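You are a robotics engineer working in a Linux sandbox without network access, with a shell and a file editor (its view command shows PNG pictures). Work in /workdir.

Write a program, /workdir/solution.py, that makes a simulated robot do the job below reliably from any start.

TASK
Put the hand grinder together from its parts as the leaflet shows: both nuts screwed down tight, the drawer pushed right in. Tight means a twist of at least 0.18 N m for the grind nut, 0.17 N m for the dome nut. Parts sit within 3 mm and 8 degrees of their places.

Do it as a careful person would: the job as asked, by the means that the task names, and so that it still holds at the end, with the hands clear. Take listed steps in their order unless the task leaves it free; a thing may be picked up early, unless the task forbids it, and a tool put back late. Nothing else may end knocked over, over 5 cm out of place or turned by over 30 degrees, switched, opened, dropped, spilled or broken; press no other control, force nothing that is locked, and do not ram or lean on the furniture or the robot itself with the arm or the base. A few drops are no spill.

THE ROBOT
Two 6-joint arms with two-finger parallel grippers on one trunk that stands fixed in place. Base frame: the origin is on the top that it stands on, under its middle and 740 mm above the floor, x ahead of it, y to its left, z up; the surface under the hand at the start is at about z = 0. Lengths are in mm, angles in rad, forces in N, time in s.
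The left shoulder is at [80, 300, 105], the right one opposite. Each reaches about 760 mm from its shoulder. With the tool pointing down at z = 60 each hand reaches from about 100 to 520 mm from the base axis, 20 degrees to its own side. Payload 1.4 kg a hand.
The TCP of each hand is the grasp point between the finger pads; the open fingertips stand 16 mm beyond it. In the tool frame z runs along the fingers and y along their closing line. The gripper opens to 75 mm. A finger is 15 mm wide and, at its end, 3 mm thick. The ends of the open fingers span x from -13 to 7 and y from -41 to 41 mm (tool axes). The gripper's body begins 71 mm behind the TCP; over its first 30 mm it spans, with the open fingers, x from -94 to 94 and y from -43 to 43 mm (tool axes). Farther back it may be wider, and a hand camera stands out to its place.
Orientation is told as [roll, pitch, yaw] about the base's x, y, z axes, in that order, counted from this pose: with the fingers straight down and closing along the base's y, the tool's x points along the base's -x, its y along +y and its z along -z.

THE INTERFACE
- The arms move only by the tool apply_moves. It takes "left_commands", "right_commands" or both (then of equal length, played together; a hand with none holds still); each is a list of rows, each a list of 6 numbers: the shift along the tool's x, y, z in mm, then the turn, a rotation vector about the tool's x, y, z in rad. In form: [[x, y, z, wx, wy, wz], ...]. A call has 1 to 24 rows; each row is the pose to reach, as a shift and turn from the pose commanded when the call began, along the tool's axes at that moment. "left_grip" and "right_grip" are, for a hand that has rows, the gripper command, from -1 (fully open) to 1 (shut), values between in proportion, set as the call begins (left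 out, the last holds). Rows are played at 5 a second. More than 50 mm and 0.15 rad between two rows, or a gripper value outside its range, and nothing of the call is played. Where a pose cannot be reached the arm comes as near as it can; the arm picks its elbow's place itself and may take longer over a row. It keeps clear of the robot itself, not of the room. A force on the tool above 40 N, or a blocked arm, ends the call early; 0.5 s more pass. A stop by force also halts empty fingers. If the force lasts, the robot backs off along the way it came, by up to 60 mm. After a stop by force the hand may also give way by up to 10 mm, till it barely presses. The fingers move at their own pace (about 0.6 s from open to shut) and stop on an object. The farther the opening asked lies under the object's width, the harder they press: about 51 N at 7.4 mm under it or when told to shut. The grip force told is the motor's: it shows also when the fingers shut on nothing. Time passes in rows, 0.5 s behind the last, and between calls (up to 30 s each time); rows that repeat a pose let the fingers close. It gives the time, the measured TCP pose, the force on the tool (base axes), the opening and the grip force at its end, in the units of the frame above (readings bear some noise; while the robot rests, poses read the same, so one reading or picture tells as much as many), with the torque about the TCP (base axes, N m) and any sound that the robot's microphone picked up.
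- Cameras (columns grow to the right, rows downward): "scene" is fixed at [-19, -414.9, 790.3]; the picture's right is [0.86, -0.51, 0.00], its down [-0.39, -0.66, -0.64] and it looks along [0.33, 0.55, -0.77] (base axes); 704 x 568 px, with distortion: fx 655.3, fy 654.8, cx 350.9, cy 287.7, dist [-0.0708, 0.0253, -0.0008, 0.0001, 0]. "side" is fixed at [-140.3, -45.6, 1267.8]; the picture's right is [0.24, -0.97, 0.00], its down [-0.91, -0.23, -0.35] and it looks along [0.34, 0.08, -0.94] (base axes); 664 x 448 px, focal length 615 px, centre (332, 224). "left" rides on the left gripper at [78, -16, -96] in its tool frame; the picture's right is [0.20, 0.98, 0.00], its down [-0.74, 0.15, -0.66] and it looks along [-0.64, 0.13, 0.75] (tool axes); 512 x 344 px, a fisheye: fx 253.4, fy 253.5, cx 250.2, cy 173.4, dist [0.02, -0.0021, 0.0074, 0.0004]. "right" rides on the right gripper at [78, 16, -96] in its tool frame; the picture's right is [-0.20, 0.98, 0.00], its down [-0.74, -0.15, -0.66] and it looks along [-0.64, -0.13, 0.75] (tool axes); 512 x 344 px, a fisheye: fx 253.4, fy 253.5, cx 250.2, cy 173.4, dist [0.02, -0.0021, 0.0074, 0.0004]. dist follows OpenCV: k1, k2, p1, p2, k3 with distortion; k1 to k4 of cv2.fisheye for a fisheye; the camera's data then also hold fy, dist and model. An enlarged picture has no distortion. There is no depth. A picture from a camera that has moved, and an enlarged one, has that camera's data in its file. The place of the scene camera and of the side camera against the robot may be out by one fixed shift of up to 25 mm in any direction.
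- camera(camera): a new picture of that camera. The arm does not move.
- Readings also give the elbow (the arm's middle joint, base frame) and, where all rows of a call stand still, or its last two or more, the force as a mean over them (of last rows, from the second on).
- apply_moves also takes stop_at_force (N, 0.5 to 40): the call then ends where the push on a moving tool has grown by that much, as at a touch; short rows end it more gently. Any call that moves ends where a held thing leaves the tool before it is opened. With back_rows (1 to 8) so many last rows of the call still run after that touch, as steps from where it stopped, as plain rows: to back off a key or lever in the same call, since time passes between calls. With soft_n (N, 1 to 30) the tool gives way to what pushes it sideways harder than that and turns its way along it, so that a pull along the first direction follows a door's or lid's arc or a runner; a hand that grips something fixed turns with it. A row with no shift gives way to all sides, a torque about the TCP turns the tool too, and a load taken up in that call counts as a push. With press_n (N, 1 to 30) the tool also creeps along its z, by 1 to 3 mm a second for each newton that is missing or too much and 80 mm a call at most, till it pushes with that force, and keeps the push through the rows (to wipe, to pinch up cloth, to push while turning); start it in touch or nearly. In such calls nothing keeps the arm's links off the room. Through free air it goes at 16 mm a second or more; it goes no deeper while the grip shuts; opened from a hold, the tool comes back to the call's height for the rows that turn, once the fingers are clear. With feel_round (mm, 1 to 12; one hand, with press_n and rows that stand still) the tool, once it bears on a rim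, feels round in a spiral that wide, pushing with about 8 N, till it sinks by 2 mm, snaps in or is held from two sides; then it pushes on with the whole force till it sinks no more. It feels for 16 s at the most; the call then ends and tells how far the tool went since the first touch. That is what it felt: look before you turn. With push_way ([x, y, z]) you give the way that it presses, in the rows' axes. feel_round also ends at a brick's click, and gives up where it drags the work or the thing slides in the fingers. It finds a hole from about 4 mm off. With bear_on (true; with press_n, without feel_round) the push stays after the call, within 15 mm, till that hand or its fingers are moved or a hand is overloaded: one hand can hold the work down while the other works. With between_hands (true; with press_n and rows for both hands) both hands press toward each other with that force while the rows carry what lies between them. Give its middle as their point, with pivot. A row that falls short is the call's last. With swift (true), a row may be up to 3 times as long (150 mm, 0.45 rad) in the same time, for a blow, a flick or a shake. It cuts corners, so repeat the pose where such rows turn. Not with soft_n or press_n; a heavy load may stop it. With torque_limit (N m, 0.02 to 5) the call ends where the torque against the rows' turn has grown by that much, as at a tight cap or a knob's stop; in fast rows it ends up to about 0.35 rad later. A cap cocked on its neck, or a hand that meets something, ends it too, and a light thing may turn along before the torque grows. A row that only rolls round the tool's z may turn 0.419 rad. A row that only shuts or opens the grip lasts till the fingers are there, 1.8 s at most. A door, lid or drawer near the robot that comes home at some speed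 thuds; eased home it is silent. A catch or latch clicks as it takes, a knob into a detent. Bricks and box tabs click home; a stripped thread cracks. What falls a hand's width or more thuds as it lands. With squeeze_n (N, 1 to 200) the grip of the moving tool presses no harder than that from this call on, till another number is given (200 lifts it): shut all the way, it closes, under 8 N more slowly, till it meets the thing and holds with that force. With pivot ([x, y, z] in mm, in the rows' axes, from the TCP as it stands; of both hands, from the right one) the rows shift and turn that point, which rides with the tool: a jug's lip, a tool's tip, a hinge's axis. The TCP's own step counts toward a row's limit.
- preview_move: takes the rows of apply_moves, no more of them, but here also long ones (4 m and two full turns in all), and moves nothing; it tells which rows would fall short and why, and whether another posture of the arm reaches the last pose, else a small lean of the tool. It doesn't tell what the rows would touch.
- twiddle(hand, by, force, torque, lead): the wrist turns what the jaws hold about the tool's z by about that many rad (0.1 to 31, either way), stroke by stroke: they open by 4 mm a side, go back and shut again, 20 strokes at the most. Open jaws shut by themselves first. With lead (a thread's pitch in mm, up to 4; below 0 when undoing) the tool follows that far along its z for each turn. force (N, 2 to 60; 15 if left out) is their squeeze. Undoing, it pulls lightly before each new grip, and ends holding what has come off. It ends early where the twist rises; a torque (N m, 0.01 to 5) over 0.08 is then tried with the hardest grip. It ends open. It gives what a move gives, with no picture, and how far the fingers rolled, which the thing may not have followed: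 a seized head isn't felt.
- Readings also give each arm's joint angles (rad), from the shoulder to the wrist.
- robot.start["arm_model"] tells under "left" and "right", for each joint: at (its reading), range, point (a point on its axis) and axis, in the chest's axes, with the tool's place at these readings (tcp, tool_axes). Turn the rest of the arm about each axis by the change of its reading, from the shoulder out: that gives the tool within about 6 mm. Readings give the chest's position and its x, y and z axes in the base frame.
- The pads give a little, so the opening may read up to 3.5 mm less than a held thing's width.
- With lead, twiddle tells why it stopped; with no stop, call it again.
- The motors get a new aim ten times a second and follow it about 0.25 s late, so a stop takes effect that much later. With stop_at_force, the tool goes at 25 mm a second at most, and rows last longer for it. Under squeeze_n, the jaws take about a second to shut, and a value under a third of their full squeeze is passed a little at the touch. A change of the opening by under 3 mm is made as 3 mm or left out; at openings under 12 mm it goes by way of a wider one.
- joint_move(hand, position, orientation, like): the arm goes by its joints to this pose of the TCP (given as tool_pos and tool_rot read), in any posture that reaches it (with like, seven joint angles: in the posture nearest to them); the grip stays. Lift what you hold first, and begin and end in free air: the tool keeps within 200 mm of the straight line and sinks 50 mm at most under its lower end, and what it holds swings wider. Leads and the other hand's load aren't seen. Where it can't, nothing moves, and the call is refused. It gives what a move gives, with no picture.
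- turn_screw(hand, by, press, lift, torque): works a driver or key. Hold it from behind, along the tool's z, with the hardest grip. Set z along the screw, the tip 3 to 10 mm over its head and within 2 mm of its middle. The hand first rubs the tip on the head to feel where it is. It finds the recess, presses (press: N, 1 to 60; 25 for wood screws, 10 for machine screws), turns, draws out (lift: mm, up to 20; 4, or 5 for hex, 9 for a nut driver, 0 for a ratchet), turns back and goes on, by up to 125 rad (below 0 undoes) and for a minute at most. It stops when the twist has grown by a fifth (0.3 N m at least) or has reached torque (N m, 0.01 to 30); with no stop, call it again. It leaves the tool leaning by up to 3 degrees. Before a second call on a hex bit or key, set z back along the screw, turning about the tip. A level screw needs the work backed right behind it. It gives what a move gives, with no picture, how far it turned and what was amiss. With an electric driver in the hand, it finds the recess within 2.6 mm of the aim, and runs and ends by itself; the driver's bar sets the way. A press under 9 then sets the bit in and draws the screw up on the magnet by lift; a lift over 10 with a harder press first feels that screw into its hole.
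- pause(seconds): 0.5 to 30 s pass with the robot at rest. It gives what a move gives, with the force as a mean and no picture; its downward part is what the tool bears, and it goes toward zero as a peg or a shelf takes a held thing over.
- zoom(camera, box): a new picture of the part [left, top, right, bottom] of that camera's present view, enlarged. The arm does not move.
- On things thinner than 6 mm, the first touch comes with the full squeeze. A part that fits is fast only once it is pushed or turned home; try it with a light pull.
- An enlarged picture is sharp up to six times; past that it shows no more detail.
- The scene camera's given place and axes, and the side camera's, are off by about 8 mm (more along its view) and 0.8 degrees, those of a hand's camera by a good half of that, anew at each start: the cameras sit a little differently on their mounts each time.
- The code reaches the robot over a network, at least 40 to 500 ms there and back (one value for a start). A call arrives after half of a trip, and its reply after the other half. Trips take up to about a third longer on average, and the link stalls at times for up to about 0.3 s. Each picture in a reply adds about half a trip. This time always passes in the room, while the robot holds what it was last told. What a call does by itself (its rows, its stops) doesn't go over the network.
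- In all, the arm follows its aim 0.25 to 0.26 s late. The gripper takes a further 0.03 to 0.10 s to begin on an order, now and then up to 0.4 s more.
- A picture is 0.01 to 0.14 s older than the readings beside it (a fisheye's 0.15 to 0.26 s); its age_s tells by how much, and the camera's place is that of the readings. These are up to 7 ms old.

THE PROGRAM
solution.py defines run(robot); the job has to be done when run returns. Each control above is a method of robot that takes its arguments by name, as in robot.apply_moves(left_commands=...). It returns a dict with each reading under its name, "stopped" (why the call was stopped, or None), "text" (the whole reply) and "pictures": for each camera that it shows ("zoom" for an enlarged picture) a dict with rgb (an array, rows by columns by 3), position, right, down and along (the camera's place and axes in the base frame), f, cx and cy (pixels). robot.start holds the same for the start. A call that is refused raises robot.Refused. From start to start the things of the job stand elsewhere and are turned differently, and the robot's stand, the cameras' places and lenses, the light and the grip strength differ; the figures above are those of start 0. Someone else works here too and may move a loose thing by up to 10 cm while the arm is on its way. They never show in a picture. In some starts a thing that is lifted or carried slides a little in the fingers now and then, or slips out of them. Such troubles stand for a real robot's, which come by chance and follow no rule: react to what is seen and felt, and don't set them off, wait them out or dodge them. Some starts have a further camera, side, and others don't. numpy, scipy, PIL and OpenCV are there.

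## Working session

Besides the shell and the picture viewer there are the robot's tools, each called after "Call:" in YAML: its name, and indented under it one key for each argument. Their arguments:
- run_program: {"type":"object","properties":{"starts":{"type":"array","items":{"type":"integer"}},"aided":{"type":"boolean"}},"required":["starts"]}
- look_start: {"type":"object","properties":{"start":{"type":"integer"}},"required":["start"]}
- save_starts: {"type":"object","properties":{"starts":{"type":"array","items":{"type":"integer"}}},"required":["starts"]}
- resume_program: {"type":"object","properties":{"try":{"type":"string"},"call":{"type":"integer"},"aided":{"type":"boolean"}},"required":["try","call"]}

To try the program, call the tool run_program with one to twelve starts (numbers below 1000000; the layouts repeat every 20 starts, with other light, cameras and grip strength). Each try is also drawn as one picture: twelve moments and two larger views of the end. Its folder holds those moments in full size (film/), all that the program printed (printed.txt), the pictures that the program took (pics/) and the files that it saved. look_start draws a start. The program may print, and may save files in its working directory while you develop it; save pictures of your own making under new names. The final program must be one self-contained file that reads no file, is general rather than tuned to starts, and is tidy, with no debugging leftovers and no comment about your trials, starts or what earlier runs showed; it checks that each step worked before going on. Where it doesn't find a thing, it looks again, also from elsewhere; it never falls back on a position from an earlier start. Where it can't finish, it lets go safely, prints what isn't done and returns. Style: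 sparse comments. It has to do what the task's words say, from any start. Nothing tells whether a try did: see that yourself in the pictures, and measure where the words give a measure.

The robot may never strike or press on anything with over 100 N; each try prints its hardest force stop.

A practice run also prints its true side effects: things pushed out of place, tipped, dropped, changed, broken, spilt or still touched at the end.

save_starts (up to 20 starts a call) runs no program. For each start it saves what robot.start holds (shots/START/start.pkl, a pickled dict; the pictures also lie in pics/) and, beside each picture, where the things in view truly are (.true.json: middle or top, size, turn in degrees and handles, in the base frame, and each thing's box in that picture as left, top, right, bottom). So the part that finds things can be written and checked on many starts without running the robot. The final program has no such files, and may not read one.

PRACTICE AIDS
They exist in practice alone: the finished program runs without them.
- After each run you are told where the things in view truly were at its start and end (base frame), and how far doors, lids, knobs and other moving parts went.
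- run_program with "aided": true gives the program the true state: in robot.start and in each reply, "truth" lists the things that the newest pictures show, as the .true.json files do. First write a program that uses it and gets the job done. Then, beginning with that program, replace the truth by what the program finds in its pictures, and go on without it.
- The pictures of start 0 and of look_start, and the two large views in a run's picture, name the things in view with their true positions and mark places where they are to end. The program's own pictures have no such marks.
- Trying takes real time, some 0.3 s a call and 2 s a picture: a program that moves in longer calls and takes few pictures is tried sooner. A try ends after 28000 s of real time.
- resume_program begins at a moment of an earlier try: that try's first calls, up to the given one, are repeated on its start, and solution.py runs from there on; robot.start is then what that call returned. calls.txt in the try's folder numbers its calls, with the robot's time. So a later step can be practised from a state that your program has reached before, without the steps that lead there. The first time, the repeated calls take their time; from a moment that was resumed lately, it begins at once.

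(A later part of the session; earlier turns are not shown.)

```bash
cd /workdir; cat src/arms.py src/planner.py
```

```text
from world import *

# ---------------------------------------------------------------- moving an arm

LOOKOUTS = np.array([(.45, -.6, 1.7, 1.35, .85, -1.8), (-.63, -.27, 1.66, 1.45, -.2, 1.75),
                     (-.39, -.95, 2.06, 1.43, -.58, 1.64), (-.12, -.56, 1.62, 1.43, .72, -1.84)])
STIFFNESS = np.array([80, 80, 80, 6.7, 6.7, 6.7])  # N m per rad
SWEEP = np.array([350, 400, 400, 220, 170, 100])  # mm that the hand moves per rad
TIPS = 10


class Arm:
    def __init__(self, world, hand):
        self.world, self.hand, self.setbacks, self.rng = world, hand, 0, np.random.default_rng(0)
        self.lookouts = LOOKOUTS * [SIDES[hand], 1, 1, 1, SIDES[hand], SIDES[hand]]
        self.take_command()

    @property
    def pose(self):
        return self.world.tool(self.hand)

    @property
    def command(self):
        return self.world.commands[self.hand]

    @property
    def width(self):
        return self.world.widths[self.hand]

    @property
    def load(self):
        return next((name for name in self.world.anchors if self.world.holders[name] == self.hand), None)

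    def take_command(self):
        """Rows count from the commanded pose, so make that pose known."""
        self.world.commands[self.hand] = read_tool(self.world.reply, self.hand)
        angles = Rotation.from_matrix((self.command @ DOWN)[:3, :3]).as_euler("xyz")
        with contextlib.suppress(self.world.robot.Refused):
            self.world.note(self.world.robot.joint_move(hand=self.hand, position=self.command[:3, 3].tolist(), orientation=angles.tolist()))

    def aim(self):
        return self.world.frames(self.hand, solve_joints(self.hand, self.command))[-1]

    def bearing(self, tools, force):
        """The postures to ask for, so that the soft joints reach these poses while the pads exert a force."""
        q = self.world.joints_for(self.hand, tools)
        *frames, tool = link_frames(self.hand, q)
        pads = apply(tool, [(2, 0, 13)])[:, 0]
        levers = [np.cross(frame[:, :3, :3] @ axis, pads - frame[:, :3, 3]) for frame, axis in zip(frames, AXES)]
        return q + (levers @ force).T / 1000 / STIFFNESS

    def play(self, joints, opening=None, **options):
        """Run through postures, one a row. False if that was cut short."""
        if np.isnan(joints).any():
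            raise Trouble(f"the {self.hand} arm cannot reach")
        poses = link_frames(self.hand, np.clip(joints, LOWEST + .005, HIGHEST - .005))[-1]
        if opening is not None:
            options[self.hand + "_grip"] = float(np.clip(1 - opening / 37.5, -1, 1))
        for i in range(0, len(poses), 24):
            options[self.hand + "_commands"] = [step_between(SAME, inv(self.command) @ T).tolist() for T in poses[i:i + 24]]
            reply = self.world.robot.apply_moves(**options)
            self.world.commands[self.hand] = poses[i:i + 24][-1]
            self.world.note(reply)
            if reply["stopped"] or "out of reach" in reply["text"]:
                say("stopped:", reply["stopped"] or reply["text"].split("out of reach")[1][:200])
            if "commanded pose is now the measured" in reply["text"]:
                if "left the tool" in reply["text"] and self.load:
                    self.world.forget(self.load)
                    raise Trouble(f"a part slipped out of the {self.hand} hand")
                return False
            if reply["stopped"] or "out of reach" in reply["text"]:
                self.take_command()
                self.setbacks += 1
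                raise Trouble(f"the {self.hand} arm fell short")
        return True

    def follow(self, joints, pace=40, hold=0, wait=0, swing=.125, **options):
        """Run along a finely sampled path, by pace mm and swing rad a row at most, with still rows before and after."""
        joints = np.vstack([solve_joints(self.hand, self.command), joints])
        T = link_frames(self.hand, joints)[-1]
        turn = np.arccos(np.clip(((T[1:, :3, :3] * T[:-1, :3, :3]).sum((1, 2)) - 1) / 2, -1, 1))
        rows = np.r_[0, np.cumsum(np.maximum(norm(np.diff(T[:, :3, 3], axis=0)) / pace, turn / swing) + 1e-9)]
        if np.isnan(rows).any():
            raise Trouble(f"the {self.hand} arm cannot reach")
        marks = np.r_[[0] * wait, np.linspace(0, rows[-1], int(rows[-1]) + 2)[1:], [rows[-1]] * hold]
        return self.play(np.array([np.interp(marks, rows, column) for column in joints.T]).T, **options)

    def glide(self, T, pace=15, **options):
        """Go straight to a pose."""
        start = self.aim()
        step = step_between(start, T)
        line = np.array([nudge(start, start[:3, 3], step * t) for t in np.linspace(0, 1, 9)[1:]])
        return self.follow(self.world.joints_for(self.hand, line), pace, **options)

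    def move(self, by, **options):
        return self.glide(shift(by) @ self.aim(), **options)

    def grip(self, opening, rows=4, **options):
        return self.follow(solve_joints(self.hand, self.command), hold=rows, opening=opening, **options)

    def settle(self, T, within=(.8, .8, 1), tries=5):
        """Work the tool onto a pose against the joints' friction."""
        for _ in range(tries):
            miss, aim = step_between(self.pose, T), self.aim()
            if (np.abs(miss[:3]) < within).all() and norm(miss[3:]) < DEG:
                return True
            lead = step_between(T, aim) + .7 * miss
            self.glide(nudge(T, T[:3, 3], np.clip(lead, -spreads(9, 3), spreads(9, 3))), pace=3, hold=1)
        return False

    def gaps(self, q, width, solids=None, touch=(), laden=False):
        """The free space round the arm in each posture. The fingertips may come close to what is in `touch`."""
        world, balls = self.world, hand_balls(self.hand, width)
        balls[:, 3] += .05 * np.clip(8 - balls[:, 2], 0, 100)
        frames = world.frames(self.hand, q)
        foot, shoulder, elbow, wrist = (frame[:, :3, 3] for frame in frames[:4])
        points = apply(frames[-1], balls[:-2, :3])
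        own = np.min([rod_distance(points, *rod) for rod in ((foot, shoulder), (shoulder, elbow), (elbow, wrist))], 0)
        gaps = (own - balls[:-2, 3] - 56).min(1)
        if laden and self.load:
            outline = apply(inv(self.pose) @ world.pose(self.load), world.shapes[self.load].start)
            outline = outline[np.unique(np.floor(outline / 12), axis=0, return_index=True)[1]]
            balls = np.vstack([balls, np.c_[outline, np.full(len(outline), 2)]])
        forearm = elbow[:, None] + (wrist - elbow)[:, None] * np.linspace(0, 1, 5)[:, None]
        points, radii = np.hstack([apply(frames[-1], balls[:, :3]), forearm]), np.r_[balls[:, 3], [55] * 5]
        near = np.where(np.arange(len(radii)) < TIPS, 8, 1)
        gaps = np.minimum(gaps, ((points[..., 2] - radii) * (near if touch else 1)).min(1))
        for name, pieces in (solids or world.solids([self.load])).items():
            for piece in pieces * (name != self.hand):
                close = hull_distance(frames[-1][:, :3, 3], *piece.hull) < (600 if name in (*SIDES, "trunk") else 230)
                berth = (name in SIDES) * (32 * (piece.hull[0][2, 3] > 260) + 4 * min(self.setbacks, 4))
                free = (hull_distance(points[close], *piece.hull) - radii - berth) * (near if name in touch else 1)
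                gaps[close] = np.minimum(gaps[close], free.min(1, initial=999))
        return gaps

    def way_out(self, q, width, steps):
        """Postures that lead from a tight spot to where there is more room."""
        path = [q]
        for _ in range(steps):
            moves = np.vstack([0 * q, 14 * unit(self.rng.normal(size=(100, 6))) / SWEEP])
            options = np.clip(path[-1] + moves, LOWEST + .04, HIGHEST - .04)
            path.append(options[np.minimum(self.gaps(options, width, laden=True), 45).argmax()])

    def detour(self, start, goal, width):
        """A clear path in joint space, as short as random tries find it; None if they find none."""
        ends = self.gaps(np.array([start, goal]), width, laden=True)
        detours = [[], [self.lookouts[0]]]
        for _ in range(150):
            rise = self.rng.normal(0, [.2, .3, .25, .25, .2, .3]) * self.rng.uniform(.2, 1.3) - [0, .15, 0, 0, 0, 0]
            detours += [[start + (goal - start) * self.rng.uniform() + rise], [start + rise, goal + rise]]
        paths = [np.array([start, *np.clip(np.reshape(vias, (-1, 6)), LOWEST + .04, HIGHEST - .04), goal]) for vias in detours]
        legs = [norm(np.diff(path, axis=0) * SWEEP) for path in paths]
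        for i in np.argsort([leg.sum() + 20 * len(leg) for leg in legs]):
            done = np.r_[0, np.cumsum(legs[i])]
            marks = np.linspace(0, done[-1], int(done[-1] / 12) + 2)
            q = np.array([np.interp(marks, done, column) for column in paths[i].T]).T
            need = np.minimum(np.minimum(ends[0] - 2 + .08 * marks, ends[1] - 2 + .08 * marks[::-1]), 22)
            if not np.isnan(solve_joints(self.hand, link_frames(self.hand, q)[-1])).any():
                if all((self.gaps(q[k], width, laden=True) > need[k]).all() for k in (slice(2, None, 5), slice(None))):
                    return q
        return None

    def route(self, goal, width):
        for steps in (0, 5, 14):
            out, back = (self.way_out(q, width, steps) for q in (solve_joints(self.hand, self.command), goal))
            between = self.detour(out[-1], back[-1], width)
            if between is not None:
                return np.vstack([out, between, back[::-1]])
        raise Trouble(f"no clear way for the {self.hand} arm")

    def travel(self, goal, opening=None):
        """Go to a pose or a posture round whatever is in the way."""
        q = goal if goal.ndim == 1 else self.world.joints_for(self.hand, goal)
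        if joint_room(q) < 0:
            raise Trouble(f"the {self.hand} arm cannot reach")
        if norm(q - self.world.joints[self.hand]) > .03 or opening is not None:
            path = self.route(q, max(self.width, opening or 0))
            if not self.follow(path, 30 if self.load else 42, hold=1, opening=opening):
                raise Trouble(f"the {self.hand} arm was stopped on its way")

    def park(self, lookout=0):
        self.travel(self.lookouts[lookout], None if self.load or self.width > 72 else 75)

    def withdraw(self):
        """Go a short way straight to where there is most room."""
        ways = np.array([80 * spin(Z, a)[:3, 0] + Z * rise for a in np.arange(12) * np.pi / 6 for rise in (10, 40)])
        line = shift(ways[:, None] * np.linspace(.2, 1, 5)[:, None]) @ self.aim()
        q = self.world.joints_for(self.hand, line.reshape(-1, 4, 4))
        gaps = np.where(joint_room(q) > 0, self.gaps(np.nan_to_num(q), self.width), -999).reshape(-1, 5)
        if gaps[:, 0].max() < 60:
            self.move(ways[gaps.sum(1).argmax()])

    def rise(self):
        """Go straight up till there is room."""
        q = self.world.joints_for(self.hand, shift(Z * np.arange(0, 140, 10)[:, None]) @ self.aim())
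        q = q[np.cumprod(joint_room(q) > .02) > 0]
        if len(q):
            self.move(Z * 10 * np.minimum(self.gaps(q, self.width, laden=True), 20).argmax())
from survey import *

# ---------------------------------------------------------------- choosing grips

# Where a part is gripped, and its seat in the body. The rest are distances out from that seat along its way:
# where it is let go, where it first has to be in line, and where it is clear of the body.
Fit = collections.namedtuple("Fit", "width contacts seat way release mouth clear")
FITS = {
    "cone burr": Fit(29, [(0, 0, 7), (0, 0, 11)], Z * 64.5, Z, 9, 101.5, 118),
    "ring burr": Fit(44, [(0, 0, 15), (0, 0, 19)], Z * 64, Z, 2.5, 14, 118),
    "hopper": Fit(20, [(0, 0, 45.5)], Z * 72, Z, 1, 63.5, 110),
    "grind nut": Fit(30, [(0, 0, 7), (0, 0, 10)], Z * 124, Z, 7.5, 42, 58),
    "lock ring": Fit(20, [(0, 0, 7), (0, 0, 10)], Z * 134, Z, 1.5, 32, 48),
    "crank": Fit(22.8, [(0, 0, 9.8)], Z * 144, Z, .3, 22, 38),
    "dome nut": Fit(24, [(0, 0, 7.5), (0, 0, 11)], Z * 156, Z, 7, 10, 26),
    "drawer": Fit(58.2, [(0, 33, 25), (0, 48, 25)], np.array([0, -52, 14]), -Y, 47, 88.4, 108),
}
AFTER_CRANK = ("dome nut", "drawer")
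SPARE = 16
HOVER = 45 * Z
REGRASP = 2.5
KNOB = np.array([0, -23.6, 21.5])
Grips = collections.namedtuple("Grips", "poses kinds widths costs taken", defaults=[False])


def pinch(point, yaw, tilt, depth=3):
    """The tool with its pads on a point, depth mm back from the fingertips."""
    return shift(point) @ pointing(yaw, tilt) @ shift((-2, 0, depth - 16))


def grips_on(name, skew=0, turn=0):
    """All grips on a part, in its own frame. Those of one kind differ only by the part's symmetry."""
    fit, rows = FITS[name], []
    yaws = {"crank": circle(4), "drawer": circle(2) + np.pi / 2}.get(name, circle(24)) + turn
    tilts = np.arange(-40, 61, 10) if name in ("hopper", "drawer") else np.arange(-180, 180, 10)
    for (second, point), depth, tilt in itertools.product(enumerate(fit.contacts), (3, 6), tilts * DEG):
        shallow = (depth < 6) * (1.7 if second and name in TINTS else .4)
        cost = .5 * min(abs(tilt - .65), 1) + .8 * second + shallow + 2 * abs(skew)
        rows.append((shift(point) @ spin(Z, yaws) @ spin(X, skew) @ pinch(0 * Z, 0, tilt, depth), fit.width, cost))
    if name in TINTS:
        height = np.ptp(PIECES[name][0].grid[..., 2])
        rows.append((shift(Z * height / 2) @ spin(Z, yaws) @ spin(X, np.pi / 2) @ DOWN @ shift(-8 * Z), height, 1))
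    poses, widths, costs = zip(*rows)
    kinds = np.arange(len(rows) * len(yaws)) // (len(yaws) if name in TINTS else 1)
    grips = Grips(np.vstack(poses), kinds, np.repeat(widths, len(yaws)), np.repeat(costs, len(yaws)))
    if name == "drawer":
        # the fingers have to close past its front, which is wider than its box
        edges = [(np.interp(z, FINGER[:, 4], x), 0, z) for x in FINGER.T[:2] for z in range(-59, 17, 3)]
        grips.costs[hull_distance(apply(grips.poses, edges), *DRAWER_FRONT.hull).min(1) < 4] = np.inf
    return grips


class Planner:
    def __init__(self, world, arms):
        self.world, self.arms, self.failures = world, arms, []

    def strain(self, arm, tools, way, widths, solids):
        """How awkward it is to bring the tool to each pose from out along a way; inf where it cannot be done."""
        q = self.world.joints_for(arm.hand, shift(way * np.array([[0], [.3], [1]]))[:, None] @ tools)
        room = joint_room(q).min(0)
        cost, i = np.full(len(tools), np.inf), np.flatnonzero(room > .05)
        touch = [name for name in solids if name in ("board", "body", "it") or self.world.holders.get(name) == "body"]
        others = {name: pieces for name, pieces in solids.items() if name != "it"}
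        gaps = arm.gaps(q[:, i].reshape(-1, 6), widths[1], others, touch).reshape(3, -1).min(0)
        cost[i] = np.where(gaps > 2, np.maximum(22 - gaps, 0) / 20, np.inf)
        i = np.flatnonzero(cost < np.inf)
        shut = arm.gaps(q[0, i], widths[0], solids, touch)
        wide = arm.gaps(q[:, i].reshape(-1, 6), widths[1], solids, touch).reshape(3, -1).min(0)
        cost[i] += np.where(np.minimum(shut, wide) > 0, 3 * np.maximum(.3 - room[i], 0) + .12 * np.abs(q[0, i, 4:]).sum(1), np.inf)
        for hand, T in self.failures:
            cost += 1.5 * (hand == arm.hand) * np.exp(-norm(tools[:, :3, 3] - T[:3, 3]) / 60 - norm(norm(tools[:, :3, :3] - T[:3, :3])))
        return cost

    def costs(self, arm, name, T, grips, solids, way=HOVER):
        cost, solids = grips.costs.astype(float), {**solids, "it": [] if grips.taken else self.world.pieces(name, T)}
        for width in np.unique(grips.widths):
            i = (grips.widths == width) & (cost < np.inf)
            cost[i] += self.strain(arm, T @ grips.poses[i], way, (width + 3, min(width + SPARE, 75)), solids)
        return cost

    def mount_costs(self, arm, name, grips, solids, body):
        """For each grip, the cost of fitting the part, and the turn about its own axis at which that is best done."""
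        fit, turns = FITS[name], circle(2 if name == "hopper" else 1)
        if name == "crank":
            # gripped across its arm, the crank droops and jams
            grips = grips._replace(costs=np.where(np.abs(grips.poses[:, 0, 1]) > .7, grips.costs, np.inf))
        gone = [part for part in list(FITS)[:list(FITS).index(name)] if self.world.holders.get(part) != "body"]
        solids = {key: pieces for key, pieces in solids.items() if key not in gone}
        place, way = body @ shift(fit.seat + fit.way * fit.release), body[:3, :3] @ fit.way * (fit.clear - fit.release)
        costs = np.array([self.costs(arm, name, place @ spin(Z, turn), grips, solids, way) for turn in turns])
        return costs.min(0), turns[costs.argmin(0)]

    def surroundings(self, *without):
        """What stands about once the idle arm is parked."""
        world = self.world
        parked = {arm.hand: arm_pieces(arm.hand, world.frames(arm.hand, arm.lookouts[0]), 75) for arm in self.arms}
        return {**world.solids(without), **parked}

    def with_crank(self, solids):
        return {**solids, "body": solids["body"] + self.world.pieces("crank", self.world.pose("body") @ shift(FITS["crank"].seat))}

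    def stays_within_reach(self, name):
        """Whether a part can still be gripped once the crank stands out from the shaft."""
        solids, T = self.with_crank(self.surroundings(name, "crank")), self.world.pose(name)
        return sum(np.isfinite(self.costs(arm, name, T, grips_on(name), solids)).sum() for arm in self.arms) > 3

    def rests(self, name, solids):
        """Poses in which a part could be put down to be gripped anew."""
        world, shape = self.world, self.world.shapes[name]
        grid = np.array([(x, y, 25.) for x in range(160, 421, 15) for y in range(-240, 271, 15)])
        free = np.min([hull_distance(grid, *piece.hull) for key, pieces in solids.items() if key != "board" for piece in pieces], 0)
        usable = (np.abs(world.beyond_board(grid)) > shape.radius + 10) & (world.beyond_board(grid) < shape.radius + 60)
        usable &= apply(inv(world.pose("leaflet")), grid)[:, 1] < -60
        merit = np.where(usable, 4 * np.minimum(free - shape.radius, 50), -999)
        spots = {np.argmax(merit - norm(grid[:, :2] - (290, y))) for y in (-100, 0, 100)}
        turns = spin(Z, circle(12))
        ways = [SAME, *(turns @ spin(Y, np.pi / 2))] if name in TINTS else list(turns)
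        roll = world.pose(name)[2, 1]
        if name == "crank" and abs(roll) > .7:
            ways += list(turns @ spin(X, np.sign(roll) * 76 * DEG))
        return [world.laid(name, shift(grid[i] - apply(R, shape.middle)) @ R) for i in spots for R in ways]

    def by_kind(self, grips, costs):
        """The least cost of each kind of grip, for each arm."""
        return np.array([costs(arm).reshape(grips.kinds[-1] + 1, -1).min(1) for arm in self.arms])

    def detours(self, name, solids):
        """Rests, what each kind of grip costs there, and what it costs to get from each to the part's seat."""
        solids = self.with_crank(solids) if name in AFTER_CRANK else solids
        grips, rests = grips_on(name), self.rests(name, solids)
        goal = self.by_kind(grips, lambda arm: self.mount_costs(arm, name, grips, solids, self.world.pose("body"))[0])
        tables = np.array([self.by_kind(grips, lambda arm: self.costs(arm, name, T, grips, solids)) for T in rests])
        for _ in range(3):
            onward = (tables + goal).min((1, 2))
            goal = np.minimum(goal, (tables + onward[:, None, None]).min(0) + REGRASP)
        return rests, onward, goal

    def choose_grip(self, name):
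        """The arm, the grip and its width that lead best to the part's seat."""
        grips, solids, T = grips_on(name), self.surroundings(name), self.world.pose(name)
        here, poses = np.full((2, len(grips.poses)), np.inf), np.array([grips.poses] * 2)
        for skew, turn in itertools.product((0, .15, -.15, .3, -.3), (0, .17, -.17)):
            # in a tight spot, a part is gripped a little askew
            if here.min() > 1.5:
                skewed = grips_on(name, skew, turn)
                costs = np.array([self.costs(arm, name, T, skewed, solids) for arm in self.arms])
                here, poses = np.minimum(here, costs), np.where((costs < here)[..., None, None], skewed.poses, poses)
        goal = self.by_kind(grips, lambda arm: self.mount_costs(arm, name, grips, solids, self.world.pose("body"))[0])
        total = here + goal[:, grips.kinds]
        if total.min() > REGRASP + 1.5 and here.min() < np.inf:
            total = here + self.detours(name, solids)[2][:, grips.kinds]
        if total.min() == np.inf:
            raise Trouble(f"the {name} cannot be gripped")
        side, i = np.unravel_index(total.argmin(), total.shape)
        say("grip", name, self.arms[side].hand, total.min(), here[side, i], (here + goal[:, grips.kinds]).min(), "phi", slant(-grips.poses[i][:3, 2]) / DEG,
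            "tilt", slant(-(T @ grips.poses[i])[:3, 2]) / DEG, grips.widths[i])
        return self.arms[side], poses[side, i], grips.widths[i]

    def held(self, arm):
        """The present grip, for each turn of the part about its axis that leaves it the same."""
        turns = circle(24 if arm.load in TINTS else 1)
        poses = spin(Z, turns) @ inv(self.world.pose(arm.load)) @ arm.pose
        return turns, Grips(poses, 0 * turns, 0 * turns + arm.width + 1, 0 * turns, True)

    def choose_approach(self, arm):
        """The turn at which the held part can be fitted; None if it has to be gripped anew."""
        (turns, grips), solids = self.held(arm), self.surroundings(arm.load)
        for slack in (0, 3):
            costs, own = self.mount_costs(arm, arm.load, grips, solids, shift(Z * slack) @ self.world.pose("body"))
            if costs.min() < 4.5:
                return (turns + own)[costs.argmin()]
        return None

    def choose_rest(self, arm):
        """A pose to let go of the held part in, as little above the ground as the fingers allow."""
        (turns, grips), solids = self.held(arm), self.surroundings(arm.load)
        rests, onward, _ = self.detours(arm.load, solids)
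        options = []
        for height in (1, 3, 5, 8, 12, 20):
            for T, rest in zip(shift(Z * height) @ rests, np.minimum(onward, 20) + height):
                if not options or rest < min(options, key=first)[0]:
                    costs = self.costs(arm, arm.load, T, grips, solids)
                    options.append((costs.min() + rest, T @ spin(Z, turns[costs.argmin()])))
        cost, T = min(options, key=first)
        if cost == np.inf:
            raise Trouble(f"there is no place for the {arm.load}")
        return T

    def widest_arc(self, point, tilts, widths, solids):
        """The arm, the tilt and the falling yaws of the longest turn that a hand can make about an upright axis."""
        best = (0, None, None, [])
        for arm, tilt in itertools.product(self.arms, tilts):
            yaws = heading(point - arm_base(arm.hand)) + np.linspace(1.7, -1.7, 35)
            cost = self.strain(arm, pinch(point, yaws, tilt), 8 * Z, widths, solids)
            for good, run in itertools.groupby(range(len(yaws)), lambda i: cost[i] < 1.4):
                run = list(run)
                if good and len(run) > 4:
                    best = max(best, ((2 - cost[run]).sum(), arm, tilt, yaws[run]), key=first)
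        return best[1:]

    def easiest(self, T, tools, extra, *conditions):
        """The cost, the arm and the best of some tool poses, which are given in the frame of a thing at T."""
        costs = [self.strain(arm, T @ tools, *conditions) + extra for arm in self.arms]
        side, i = np.unravel_index(np.argmin(costs), np.shape(costs))
        return np.min(costs), self.arms[side], tools[i]

    def choose_crank_grip(self):
        yaw, tilt = np.array(list(itertools.product(circle(24), (.3, .5, .7, .9)))).T
        tools = pinch((84, 0, 25), yaw, tilt, 5)
        return self.easiest(self.world.pose("crank"), tools, .5 * np.abs(np.sin(yaw)), HOVER, (28, 42), self.surroundings())

    def choose_drawer_grip(self, body, solids):
        roll, tilt = np.array(list(itertools.product(np.linspace(-.8, .8, 9), (.8, .9, 1)))).T
        tools = shift(KNOB) @ spin(Y, roll) @ pinch(0 * Z, np.pi / 2, tilt, 4)
        return self.easiest(body @ shift(FITS["drawer"].seat), tools, np.abs(roll), -55 * body[:3, 1], (18, 36), solids)

    def choose_turn(self):
        """How far the body has to be turned for the crank and the drawer to go on."""
        world, totals = self.world, []
        angles = np.array(sorted(range(-165, 181, 15), key=abs)) * DEG
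        for angle in angles:
            body, solids, total = world.pose("body") @ spin(Z, angle), self.surroundings(*PARTS), .5 * abs(angle) + .8 * (angle != 0)
            solids["body"] = world.pieces("body", body)
            for name, fit in FITS.items():
                if name in ("crank", "drawer"):
                    total += min(self.mount_costs(arm, name, grips_on(name), solids, body)[0].min() for arm in self.arms)
                if name != "drawer":
                    solids["body"] += world.pieces(name, body @ shift(fit.seat))
            runway = apply(body, [(x, -185, 20) for x in (-40, 40)])
            if min(hull_distance(runway, *solids[name][0].hull).min() for name in ("leaflet", "trunk")) < 10:
                total = np.inf
            totals.append(total + self.choose_drawer_grip(body, solids)[0])
            if totals[0] < 3:
                break
        say("turn costs", np.array(totals))
        return angles[np.argmin(totals)]
```

```bash
cd /workdir; cat src/survey.py src/vision.py
```

```text
from arms import *

# ---------------------------------------------------------------- finding things

LARGE = ("body", "hopper", "drawer", "crank")
# the small parts' colours beside the board's: log of red to green, and of blue to green
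TINTS = {"ring burr": (-.11, .19), "cone burr": (-.11, .16), "grind nut": (-.14, .24), "dome nut": (.06, -.36), "lock ring": (.72, .14)}
TWO_FACED = ("ring burr", "grind nut", "lock ring")
MIDDLE = np.array([330., 50, 10])
SURE = .58
BONUS = {"grind nut": .15, "ring burr": .1}


def circle(count):
    return np.arange(count) * 2 * np.pi / count


def attitudes(name):
    """The ways in which a thing may lie."""
    if name in TINTS:
        tilts = {0: 1, 22: 6, 45: 10, 68: 12, 90: 12, 112: 12, 145: 8, 180: 1}
        return [spin(Z, a) @ spin(Y, tilt * DEG) for tilt, count in tilts.items() for a in circle(count) if tilt <= 90 or name not in TWO_FACED]
    if name == "crank":
        return [spin(Z, a) @ spin(X, roll * DEG) for roll in (0, 76, -76) for a in circle(30)]
    return list(spin(Z, circle(36)[:18 if name == "hopper" else 36]))


def turned_over(shape, T):
    return T @ shift(shape.middle) @ spin(X, np.pi) @ shift(-shape.middle)


def chroma(pixels):
    r, g, b = np.log(np.mean(pixels, 0) + 8)
    return np.array([r - g, b - g])


def dotted(view, T):
    """Whether the grind nut's ring of dots shows on the top of a part at T."""
    uv = view.project(apply(T, spin(Z, circle(96))[:, :3, 0] * 12.2 + 10 * Z)).astype(np.float32)
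    waves = np.abs(np.fft.rfft(cv2.remap(view.tone.mean(2), uv[None], None, cv2.INTER_LINEAR)[0])) / 48
    return waves[12] > .03 + 1.5 * np.median(waves[8:17])


class Survey:
    def __init__(self, world, arms):
        self.world, self.arms = world, arms
        self.overviews, self.white, self.misses = {}, {}, []

    def overview(self, camera):
        """A whole picture, with the camera's error taken out by means of what is known already."""
        world = self.world
        self.overviews[camera] = picture = world.picture(camera)
        if camera in SIDES and world.widths[camera] > 72:
            world.measure_fingers(camera, picture, camera)
        if "board" not in world.anchors:
            self.find_board(camera)
        if "board" in world.anchors and world.measure(camera, picture, "board") > FOUND:
            grid = np.array([(x, y, 1) for x in np.linspace(-.9, .9, 15) for y in np.linspace(-.9, .9, 9)]) * BOARD
            points, placed = apply(world.pose("board"), grid), world.camera(camera)
            rgb, valid = resample(picture, apply(inv(placed), points).reshape(15, 9, 3))
            clear = valid.ravel() & ~world.screen(camera)(points, placed[:3, 3])
            self.white[camera] = chroma([np.median(rgb.reshape(-1, 3)[clear], 0)])
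        else:
            del self.overviews[camera]

    def view(self, camera, spot, reach, size, picture=None, name=None):
        return View(picture or self.overviews[camera], self.world.camera(camera), spot, reach, size, self.world.screen(camera, [name]))

    def find_board(self, camera):
        shape, view = self.world.shapes["board"], self.view(camera, MIDDLE, 480, 200)
        places = itertools.product((-60, 0, 60), (-120, -40, 40, 120), circle(90)[:45])
        guesses = [view.match(shape, shift(MIDDLE + [x, y, -10]) @ spin(Z, yaw), 70) for x, y, yaw in places]
        fits = [view.fit(shape, T, T, np.diag(spreads(30, 4) ** 2)) for _, T in sorted(guesses, key=first)[-8:]]
        score, T, _ = max(fits, key=first)
        if score > .55:
            away = heading(T[:3, 0]) + np.pi * (T[:2, 1] @ T[:2, 3] < 0)
            self.world.put("board", shift(T[:3, 3] * [1, 1, 0]) @ spin(Z, away), spreads([40, 40, .1], [.01, .01, 4]))

    def find_leaflet(self):
        """It stands somewhere along the board's far side."""
        world, shape, board = self.world, self.world.shapes["leaflet"], self.world.pose("board")
        world.forget("leaflet")
        views = [self.view(camera, apply(board, (0, 240, 100)), 450, 220) for camera in self.overviews]
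        best = board @ shift(Y * 185)
        for across, out, turn in ((range(-200, 201, 16), range(-36, 37, 12), range(-9, 10, 3)), (range(-12, 13, 4), range(-8, 9, 4), range(-2, 3))):
            poses = (best @ shift((x, y, 0)) @ spin(Z, yaw * DEG) for x, y, yaw in itertools.product(across, out, turn))
            best = max(poses, key=lambda T: sum(view.match(shape, T, 0)[0] for view in views))
        world.put("leaflet", best, spreads(1, 1), "board")

    def spots(self):
        """Places round the board where a picture shows something compact that is not known yet, the clearest first."""
        world, found = self.world, []
        grid = np.dstack([*np.meshgrid(np.arange(-480, 480, 2.), np.arange(-380, 300, 2.)), np.full((340, 480), 18)])
        points = apply(world.pose("board"), grid)
        along, behind, _ = np.moveaxis(apply(inv(world.pose("leaflet")), points), -1, 0)
        table = (points[..., 0] > 0) & ((np.abs(along) > 210) | (behind < 15))
        for camera, picture in self.overviews.items():
            placed = world.camera(camera)
            rgb, valid = resample(picture, apply(inv(placed), points))
            eye = placed[:3, 3]
            ground = eye + (points[2::4, 2::4].reshape(-1, 3) - eye) * (eye[2] - 1) / (eye[2] - 18)
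            hidden = cv2.resize(world.screen(camera)(ground, eye).reshape(85, 120).astype(np.float32), (480, 340))
            clear = cv2.erode((valid & (hidden < .3)).astype(np.uint8), np.ones((3, 3)))
            gx, gy = np.gradient(cv2.GaussianBlur(tones(rgb), (0, 0), 1), axis=(0, 1))
            a, b, c = (cv2.GaussianBlur((u * v).sum(2) * clear, (0, 0), 4) for u, v in ((gx, gx), (gx, gy), (gy, gy)))
            busy = np.sqrt(np.maximum(a + c - np.hypot(a - c, 2 * b), 0))
            peaks = (busy == cv2.dilate(busy, np.ones((17, 17)))) & (busy > .07) & table
            for spot, strength, colour in zip(points[peaks], busy[peaks], cv2.blur(rgb, (9, 9))[peaks]):
                if chroma([colour])[0] - self.white[camera][0] > -.35:
                    found.append((strength * (1 if camera in SIDES else .4), camera, spot))
        return [(camera, spot) for _, camera, spot in sorted(found, key=first, reverse=True)]

    def guesses(self, name, view, spot, span):
        shape = self.world.shapes[name]
        poses = (self.world.laid(name, shift(spot - apply(R, shape.middle)) @ R) for R in attitudes(name))
        return [view.match(shape, T, span) for T in poses]

    def recognise(self, name, camera, picture, spot, span=15):
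        """How well, and in which pose, a thing fits a close picture."""
        shape, fits = self.world.shapes[name], []
        view = self.view(camera, spot, shape.radius + span + 3, 170, picture, name)
        doubt = np.diag(spreads([8, 8, 4], [10, 10, .1] if name in TINTS else [.5, .5, 6] if name == "body" else [5, 5, 6]) ** 2)
        guesses = self.guesses(name, view, spot, span)
        for _, T in sorted(guesses, key=first)[-8:] + guesses[:1] * (name in TINTS):
            T = view.fit(shape, T, self.world.laid(name, T), doubt, (2.5, 1.2))[1]
            close = self.view(camera, apply(T, shape.middle), 1.2 * shape.radius, int(90 + 2.5 * shape.radius), picture, name)
            score, T, _ = close.fit(shape, T, self.world.laid(name, T), doubt, (2.5, 1.2))
            score, outline = score * min(1, 1.6 * close.exposure(shape, T)), close.samples(shape, T)[1]
            if name in TINTS and len(outline):
                inside = cv2.fillConvexPoly(np.zeros(close.valid.shape, np.uint8), cv2.convexHull(outline.astype(np.int32)), 1)
                score -= max(norm(chroma(close.rgb[inside > 0]) - self.white[camera] - TINTS[name]) - .2, 0)
            if name == "grind nut":
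                T = T if T[:3, 2] @ (close.eye - T[:3, 3]) > 0 else turned_over(shape, T)
                score, T = (score, T) if dotted(close, T) else (score - .2, turned_over(shape, T))
            propped = .5 < T[2, 2] < .985 and abs(self.world.beyond_board(apply(T, shape.middle))) > shape.radius + 5
            fits.append((score + .03 * (T[2, 2] > .985) - .1 * propped + BONUS.get(name, 0), name, T, camera, picture))
        return max(fits, key=first)

    def weigh(self, score, name, T, camera, picture):
        """Mark a find down if other cameras don't bear it out, or if that place has proved empty before."""
        world, shape, others = self.world, self.world.shapes[name], []
        spot = apply(T, shape.middle)
        score -= .12 * sum(norm(spot - place) < 25 for place in self.misses)
        for other in sorted(self.overviews.keys() - {camera}):
            if score > FOUND and max(others, default=0) < SURE and self.view(other, spot, 80, 20).exposure(shape, T) > .8:
                others.append(self.recognise(name, other, world.picture(other, spot, shape.radius + 15), spot)[0] + .12)
        say("weigh", name, camera, score, np.array(others), spot)
        return min(score, max(others, default=score)), name, T, camera, picture

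    def accept(self, name, T, camera, picture):
        if name == "body":
            T = shift([*T[:2, 3], BOARD[2]]) @ spin(Z, heading(T[:3, 0]))
        self.world.put(name, T, spreads([8, 8, .2], [.1, .1, 3]) if name == "body" else spreads([8, 8, 5], 6))
        self.world.rest(name)
        self.world.measure(camera, picture, name)
        for other in sorted(self.overviews.keys() - {camera}) if name == "body" else ():
            if other not in SIDES:
                self.world.loosen((other, "camera"), spreads(12, .3))
            self.world.look(other, name)
        self.world.rest(name)
        say("found", name, camera, self.world.middle(name), slant(self.world.pose(name)[:3, 2]) / DEG)

    def find_large(self, name, least):
        world, shape, rough, tried = self.world, self.world.shapes[name], [], []
        for camera, spot in self.spots()[:50]:
            spot = spot + Z * (shape.middle[2] - 8)
            view = self.view(camera, spot, 1.6 * shape.radius, int(70 + shape.radius))
            score, T = max(self.guesses(name, view, spot, .6 * shape.radius), key=first)
            sight = apply(T, shape.middle) - view.eye
            rough.append((score, camera, view.eye + sight * (spot - view.eye)[2] / sight[2]))
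        best = (0,)
        for _, camera, spot in sorted(rough, key=first, reverse=True):
            if len(tried) < 5 and best[0] < .7 and not any(camera == c and norm(spot - p) < 12 for c, p in tried):
                tried.append((camera, spot))
                picture = world.picture(camera, spot, shape.radius + 15) or self.overviews[camera]
                best = max(best, self.weigh(*self.recognise(name, camera, picture, spot)), key=first)
        if best[0] > least:
            self.accept(*best[1:])

    def find_small(self, least):
        world, tried, unsure = self.world, [], []
        for camera, spot in self.spots():
            missing = [name for name in TINTS if name not in world.anchors]
            taken = [world.middle(name) for name in TINTS if name not in missing] + [p for c, p in tried if c == camera]
            if missing and len(tried) < 10 + 3 * len(missing) and all(norm(spot - p) > 22 for p in taken):
                tried.append((camera, spot))
                picture = world.picture(camera, spot, 36) or self.overviews[camera]
                best = self.weigh(*max((self.recognise(name, camera, picture, spot) for name in missing), key=first))
                if best[0] > SURE:
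                    self.accept(*best[1:])
                else:
                    unsure.append(best)
        for score, name, T, *sight in sorted(unsure, key=first, reverse=True):
            apart = all(norm(T[:3, 3] - world.middle(other)) > 22 for other in TINTS if other in world.anchors)
            if score > least and name not in world.anchors and apart:
                self.accept(name, T, *sight)

    def park(self, lookout):
        for arm in self.arms:
            with contextlib.suppress(Trouble):
                arm.park(lookout)

    def search(self, *names):
        """Look, from several places if need be, till these things are known."""
        world = self.world
        for lookout, least in enumerate(np.linspace(.55, .47, len(LOOKOUTS))):
            if all(name in world.anchors for name in names):
                break
            self.park(lookout)
            self.overviews = {}
            for camera in sorted(world.lenses):
                self.overview(camera)
            for name in LARGE:
                if name not in world.anchors:
                    self.find_large(name, least)
            self.find_small(least)
        return all(name in world.anchors for name in names)

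    def orient(self, cameras):
        """Find the board and the leaflet afresh."""
        self.world.reset_errors()
        self.world.forget("leaflet")
        self.world.forget("board")
        self.overviews = {}
        for camera in cameras:
            self.overview(camera)
        if self.overviews:
            self.find_leaflet()
        return bool(self.overviews)

    def begin(self):
        """Raise the arms, first the one that is farther from the leaflet, and find everything."""
        fixed, raised = sorted(self.world.lenses.keys() - SIDES.keys()), []
        far_side = self.world.pose("board")[:3, 1] if self.orient(fixed) else X
        for arm in sorted(self.arms, key=lambda arm: arm.pose[:3, 3] @ far_side):
            arm.withdraw()
            arm.park()
            raised.append(arm.hand)
            if not self.orient(raised):
                self.orient(fixed)
        for lookout in range(1, len(LOOKOUTS)):
            if not self.overviews:
                self.park(lookout)
                self.orient(raised + fixed)
        if not self.overviews:
            raise Trouble("the parts board was not found")
        self.search(*PARTS)
        return True

    def inspect(self, name, camera):
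        """Look closely at a loose thing. If it is not there, it is forgotten."""
        world, shape = self.world, self.world.shapes[name]
        picture = world.picture(camera, world.middle(name), shape.radius + 20) or world.picture(camera)
        score, _, T, *_ = self.recognise(name, camera, picture, world.middle(name), 20)
        alike = world.pose(name)[:3, 2] @ T[:3, 2] > .97 and (name in (*TINTS, "hopper") or world.pose(name)[:3, 0] @ T[:3, 0] > .97)
        least = max(score - BONUS.get(name, 0) - (.2 if alike else .06), FOUND)
        world.loosen(name, spreads(2, 3))
        kept = world.measure(camera, picture, name, least=least)
        say("inspect", name, score, kept, alike, world.surprise)
        if score > .5 and kept < least:
            self.accept(name, T, camera, picture)
        elif kept > FOUND:
            world.rest(name)
        else:
            self.misses.append(world.middle(name))
            world.forget(name)
        return name in world.anchors

    def find_body_again(self):
        """Search for the body, with all that is on it."""
        world, bare = self.world, self.world.shapes["body"]
        self.park(0)
        on = {name: inv(world.pose("body")) @ world.pose(name) for name in world.anchors if world.holders[name] == "body"}
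        world.shapes["body"] = Shape(sum((world.pieces(*item) for item in on.items()), BODY))
        world.shapes["body"].middle = bare.middle
        for name in ("body", *on):
            world.forget(name)
        found = self.search("body")
        world.shapes["body"] = bare
        if not found:
            raise Trouble("the body was not found")
        for name, T in on.items():
            world.put(name, world.pose("body") @ T, spreads(1, 2), "body")
from shapes import *

# ---------------------------------------------------------------- matching shapes to pictures

FAINT = .03


def camera_pose(picture):
    u, _, vt = np.linalg.svd(np.array([picture["right"], picture["down"], picture["along"]], float).T)
    T = shift(picture["position"])
    T[:3, :3] = u @ vt
    return T


def to_pixels(picture, c):
    """Points in a camera's axes to pixels of its picture."""
    k = picture.get("dist")
    if picture.get("model") == "fisheye":
        t = np.arctan2(norm(c[..., :2]), c[..., 2])
        xy = unit(c[..., :2]) * (t * (1 + k[0] * t**2 + k[1] * t**4 + k[2] * t**6 + k[3] * t**8))[..., None]
    else:
        xy = c[..., :2] / np.maximum(c[..., 2:], 1e-3)
        if k is not None:
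            x, y = np.clip(xy[..., 0], -1.2, 1.2), np.clip(xy[..., 1], -1.2, 1.2)
            r2 = x * x + y * y
            g = 1 + k[0] * r2 + k[1] * r2**2 + k[4] * r2**3
            xy = np.stack([x * g + 2 * k[2] * x * y + k[3] * (r2 + 2 * x * x), y * g + k[2] * (r2 + 2 * y * y) + 2 * k[3] * x * y], -1)
    return xy * [picture["f"], picture.get("fy", picture["f"])] + [picture["cx"], picture["cy"]]


def resample(picture, rays):
    """The picture's colours along a grid of rays, and where it has them."""
    uv = (to_pixels(picture, rays) - .5).astype(np.float32)
    rgb = picture["rgb"]
    valid = (uv > 2).all(-1) & (uv < np.array(rgb.shape[1::-1]) - 3).all(-1) & (rays[..., 2] > 0)
    coarse = np.median(norm(np.diff(uv, axis=1))[valid[:, 1:]]) if valid[:, 1:].any() else 1
    if coarse > 1.2:
        rgb = cv2.GaussianBlur(rgb, (0, 0), .45 * coarse)
    return cv2.remap(rgb, uv[..., 0], uv[..., 1], cv2.INTER_CUBIC, borderMode=cv2.BORDER_REPLICATE), valid


def tones(rgb):
    """Log colours with their hue brought out."""
    tone = np.log(rgb.astype(np.float32) + 20)
    return tone + 1.5 * (tone - tone.mean(2, keepdims=True))


class View:
    """A pinhole cut-out of a picture that shows `reach` mm round a target."""

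    def __init__(self, picture, camera, target, reach, size, screen=None):
        self.eye, self.size, self.screen = camera[:3, 3], size, screen
        z = unit(target - self.eye)
        x = unit(np.cross(z, camera[:3, 1]))
        self.pose = shift(self.eye)
        self.pose[:3, :3] = np.c_[x, np.cross(z, x), z]
        self.back, self.mid = inv(self.pose), (size - 1) / 2
        self.f = size / 2 * max(norm(target - self.eye) / reach, .8)
        self.scale = self.f / norm(target - self.eye)
        g = (np.arange(size) - self.mid) / self.f
        rays = np.dstack([*np.meshgrid(g, g), np.ones((size, size))]) @ self.pose[:3, :3].T @ camera[:3, :3]
        self.rgb, self.valid = resample(picture, rays)
        self.tone = tones(self.rgb)
        self.slopes, self.edge_maps = {}, []

    def project(self, points):
        c = apply(self.back, points)
        return c[..., :2] / np.maximum(c[..., 2:], 1) * self.f + self.mid

    def gradient(self, blur):
        if blur not in self.slopes:
            smooth = cv2.GaussianBlur(self.tone, (0, 0), blur)
            self.slopes[blur] = [cv2.Sobel(smooth, -1, *d, scale=blur / 8) for d in ((1, 0), (0, 1))]
        return self.slopes[blur]

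    def shows(self, uv):
        i = np.round(uv).astype(int)
        inside = ((i >= 0) & (i < self.size)).all(-1)
        i = np.clip(i, 0, self.size - 1)
        return inside & self.valid[i[..., 1], i[..., 0]]

    def exposure(self, shape, T):
        """The share of a shape's bulk that is in plain view."""
        points = apply(T, np.random.default_rng(0).choice(shape.start, (2, 150)).mean(0))
        return np.mean(self.shows(self.project(points)) & ~self.screen(points, self.eye))

    def samples(self, shape, T, most=600):
        """Points on the shape's visible edges, with their pixels, normals and weights."""
        eye = apply(inv(T), self.eye)
        front = ((eye - shape.start)[:, None] * shape.faces).sum(2) > 0
        rim = front[:, 0] != front[:, 1]
        i = np.flatnonzero(rim | (shape.sharp & front[:, 0]))
        a, b = (self.project(apply(T, p)) for p in (shape.start[i], shape.start[i] + shape.span[i]))
        length = norm(b - a) * (self.shows(a) | self.shows(b))
        total = np.r_[0, np.cumsum(length)]
        spacing = max(3, total[-1] / most)
        along = np.arange(spacing / 2, total[-1], spacing)
        k = np.searchsorted(total, along) - 1
        points = shape.start[i[k]] + shape.span[i[k]] * ((along - total[k]) / length[k])[:, None]
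        normal = unit((b - a)[k])[:, ::-1] * [1, -1]
        placed = apply(T, points)
        uv = self.project(placed)
        keep = np.flatnonzero(self.shows(uv) & ~screened(shape.pieces, points, eye))
        if self.screen:
            aside = normal[keep] @ self.pose[:3, :2].T * norm(placed[keep] - self.eye)[:, None] * 2.5 / self.f
            keep = keep[~self.screen(np.vstack([placed[keep] + aside, placed[keep] - aside]), self.eye).reshape(2, -1).any(0)]
        return points[keep], uv[keep], normal[keep], np.where(rim[i[k[keep]]], 1, .5) * spacing / 3

    def edge_peaks(self, uv, normal, span, blur):
        """Offsets and strengths of the picture's edges along each normal."""
        d = np.arange(-span, span + 1)
        tangent = normal[:, ::-1] * [1, -1]
        at = uv[:, None] + normal[:, None] * d[:, None]
        rows = [(at + tangent[:, None] * k).astype(np.float32) for k in (-2, 0, 2)]
        gx, gy = (np.mean([cv2.remap(g, m[..., 0], m[..., 1], cv2.INTER_LINEAR) for m in rows], 0) for g in self.gradient(blur))
        across, along = (norm(gx * v[:, 0, None, None] + gy * v[:, 1, None, None]) for v in (normal, tangent))
        a, b, c = across[:, :-2], across[:, 1:-1], across[:, 2:]
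        peak = (b > a) & (b >= c) & self.shows(at[:, 1:-1])
        offset = d[1:-1] + np.where(peak, (a - c) / (2 * (a - 2 * b + c) - 1e-9), 0)
        e = np.maximum(b - 1.5 * along[:, 1:-1], 0) ** 2
        return offset, peak * e / (e + FAINT**2)

    def match(self, shape, T, span):
        """Shift a shape across the view, by span mm at most, to where most of its edges are."""
        if not self.edge_maps:
            gx, gy = self.gradient(1.3)
            for a in np.arange(8) * np.pi / 8:
                c, s = np.float32(np.cos(a)), np.float32(np.sin(a))
                e = np.maximum(norm(gx * c + gy * s) - 1.2 * norm(gy * c - gx * s), 0) ** 2
                e = (e / (e + FAINT**2) * self.valid).astype(np.float32)
                self.edge_maps.append(np.pad(e - .6 * cv2.blur(e, (15, 15)), self.size))
        span = min(int(span * self.scale) + 1, self.size // 2)
        _, uv, normal, weight = self.samples(shape, T, 250)
        bins = np.round(heading(normal) * 8 / np.pi).astype(int) % 8
        score = np.zeros((2 * span + 1,) * 2, np.float32)
        for b, (u, v), w in zip(bins, np.round(uv).astype(int) + self.size - span, weight):
            cv2.scaleAdd(self.edge_maps[b][v:v + 2 * span + 1, u:u + 2 * span + 1], float(w), score, score)
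        _, best, _, at = cv2.minMaxLoc(score)
        turn = np.cross(Z, np.r_[(np.array(at) - span) / self.f, 0]) * (best > 0)
        return best / (weight.sum() + 10), nudge(T, self.eye, np.r_[0, 0, 0, self.pose[:3, :3] @ turn])

    def fit(self, shape, T, prior, doubt, spreads=(4, 2, 1.2)):
        """Slide a shape from T onto the edges, held to the prior pose with covariance doubt.

        Gives the share of its edges that were found, the pose, and the information on that pose."""
        stiffness = np.linalg.inv(doubt)
        for spread in spreads:
            points, uv, normal, weight = self.samples(shape, T)
            if weight.sum() < 8:
                return 0., T, np.zeros((6, 6))
            offset, strength = self.edge_peaks(uv, normal, int(2.5 * spread) + 2, 1.6 if spread > 3 else 1.1)
            for sigma in np.geomspace(spread, max(spread / 2, .7), 6):
                centre, p = apply(T, shape.middle), apply(T, points)
                c = apply(self.back, p)
                gap = offset - ((self.project(p) - uv) * normal).sum(1)[:, None]
                share = strength * np.exp(-gap**2 / (2 * sigma**2))
                move = np.c_[normal, -(normal * c[:, :2]).sum(1) / c[:, 2]] * (self.f / c[:, 2:]) @ self.pose[:3, :3].T
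                J = np.c_[move, np.cross(p - centre, move)]
                w = .3 * weight / (share.sum(1) + .15) / sigma**2
                information = J.T @ (J * (w * share.sum(1))[:, None])
                pull = J.T @ (w * (share * gap).sum(1)) - stiffness @ step_between(prior, T, shape.middle)
                T = nudge(T, centre, 1.2 * np.linalg.solve(information + stiffness, pull))
        return weight @ (strength * np.exp(-gap**2 / 2)).max(1) / (weight.sum() + 5), T, information
```

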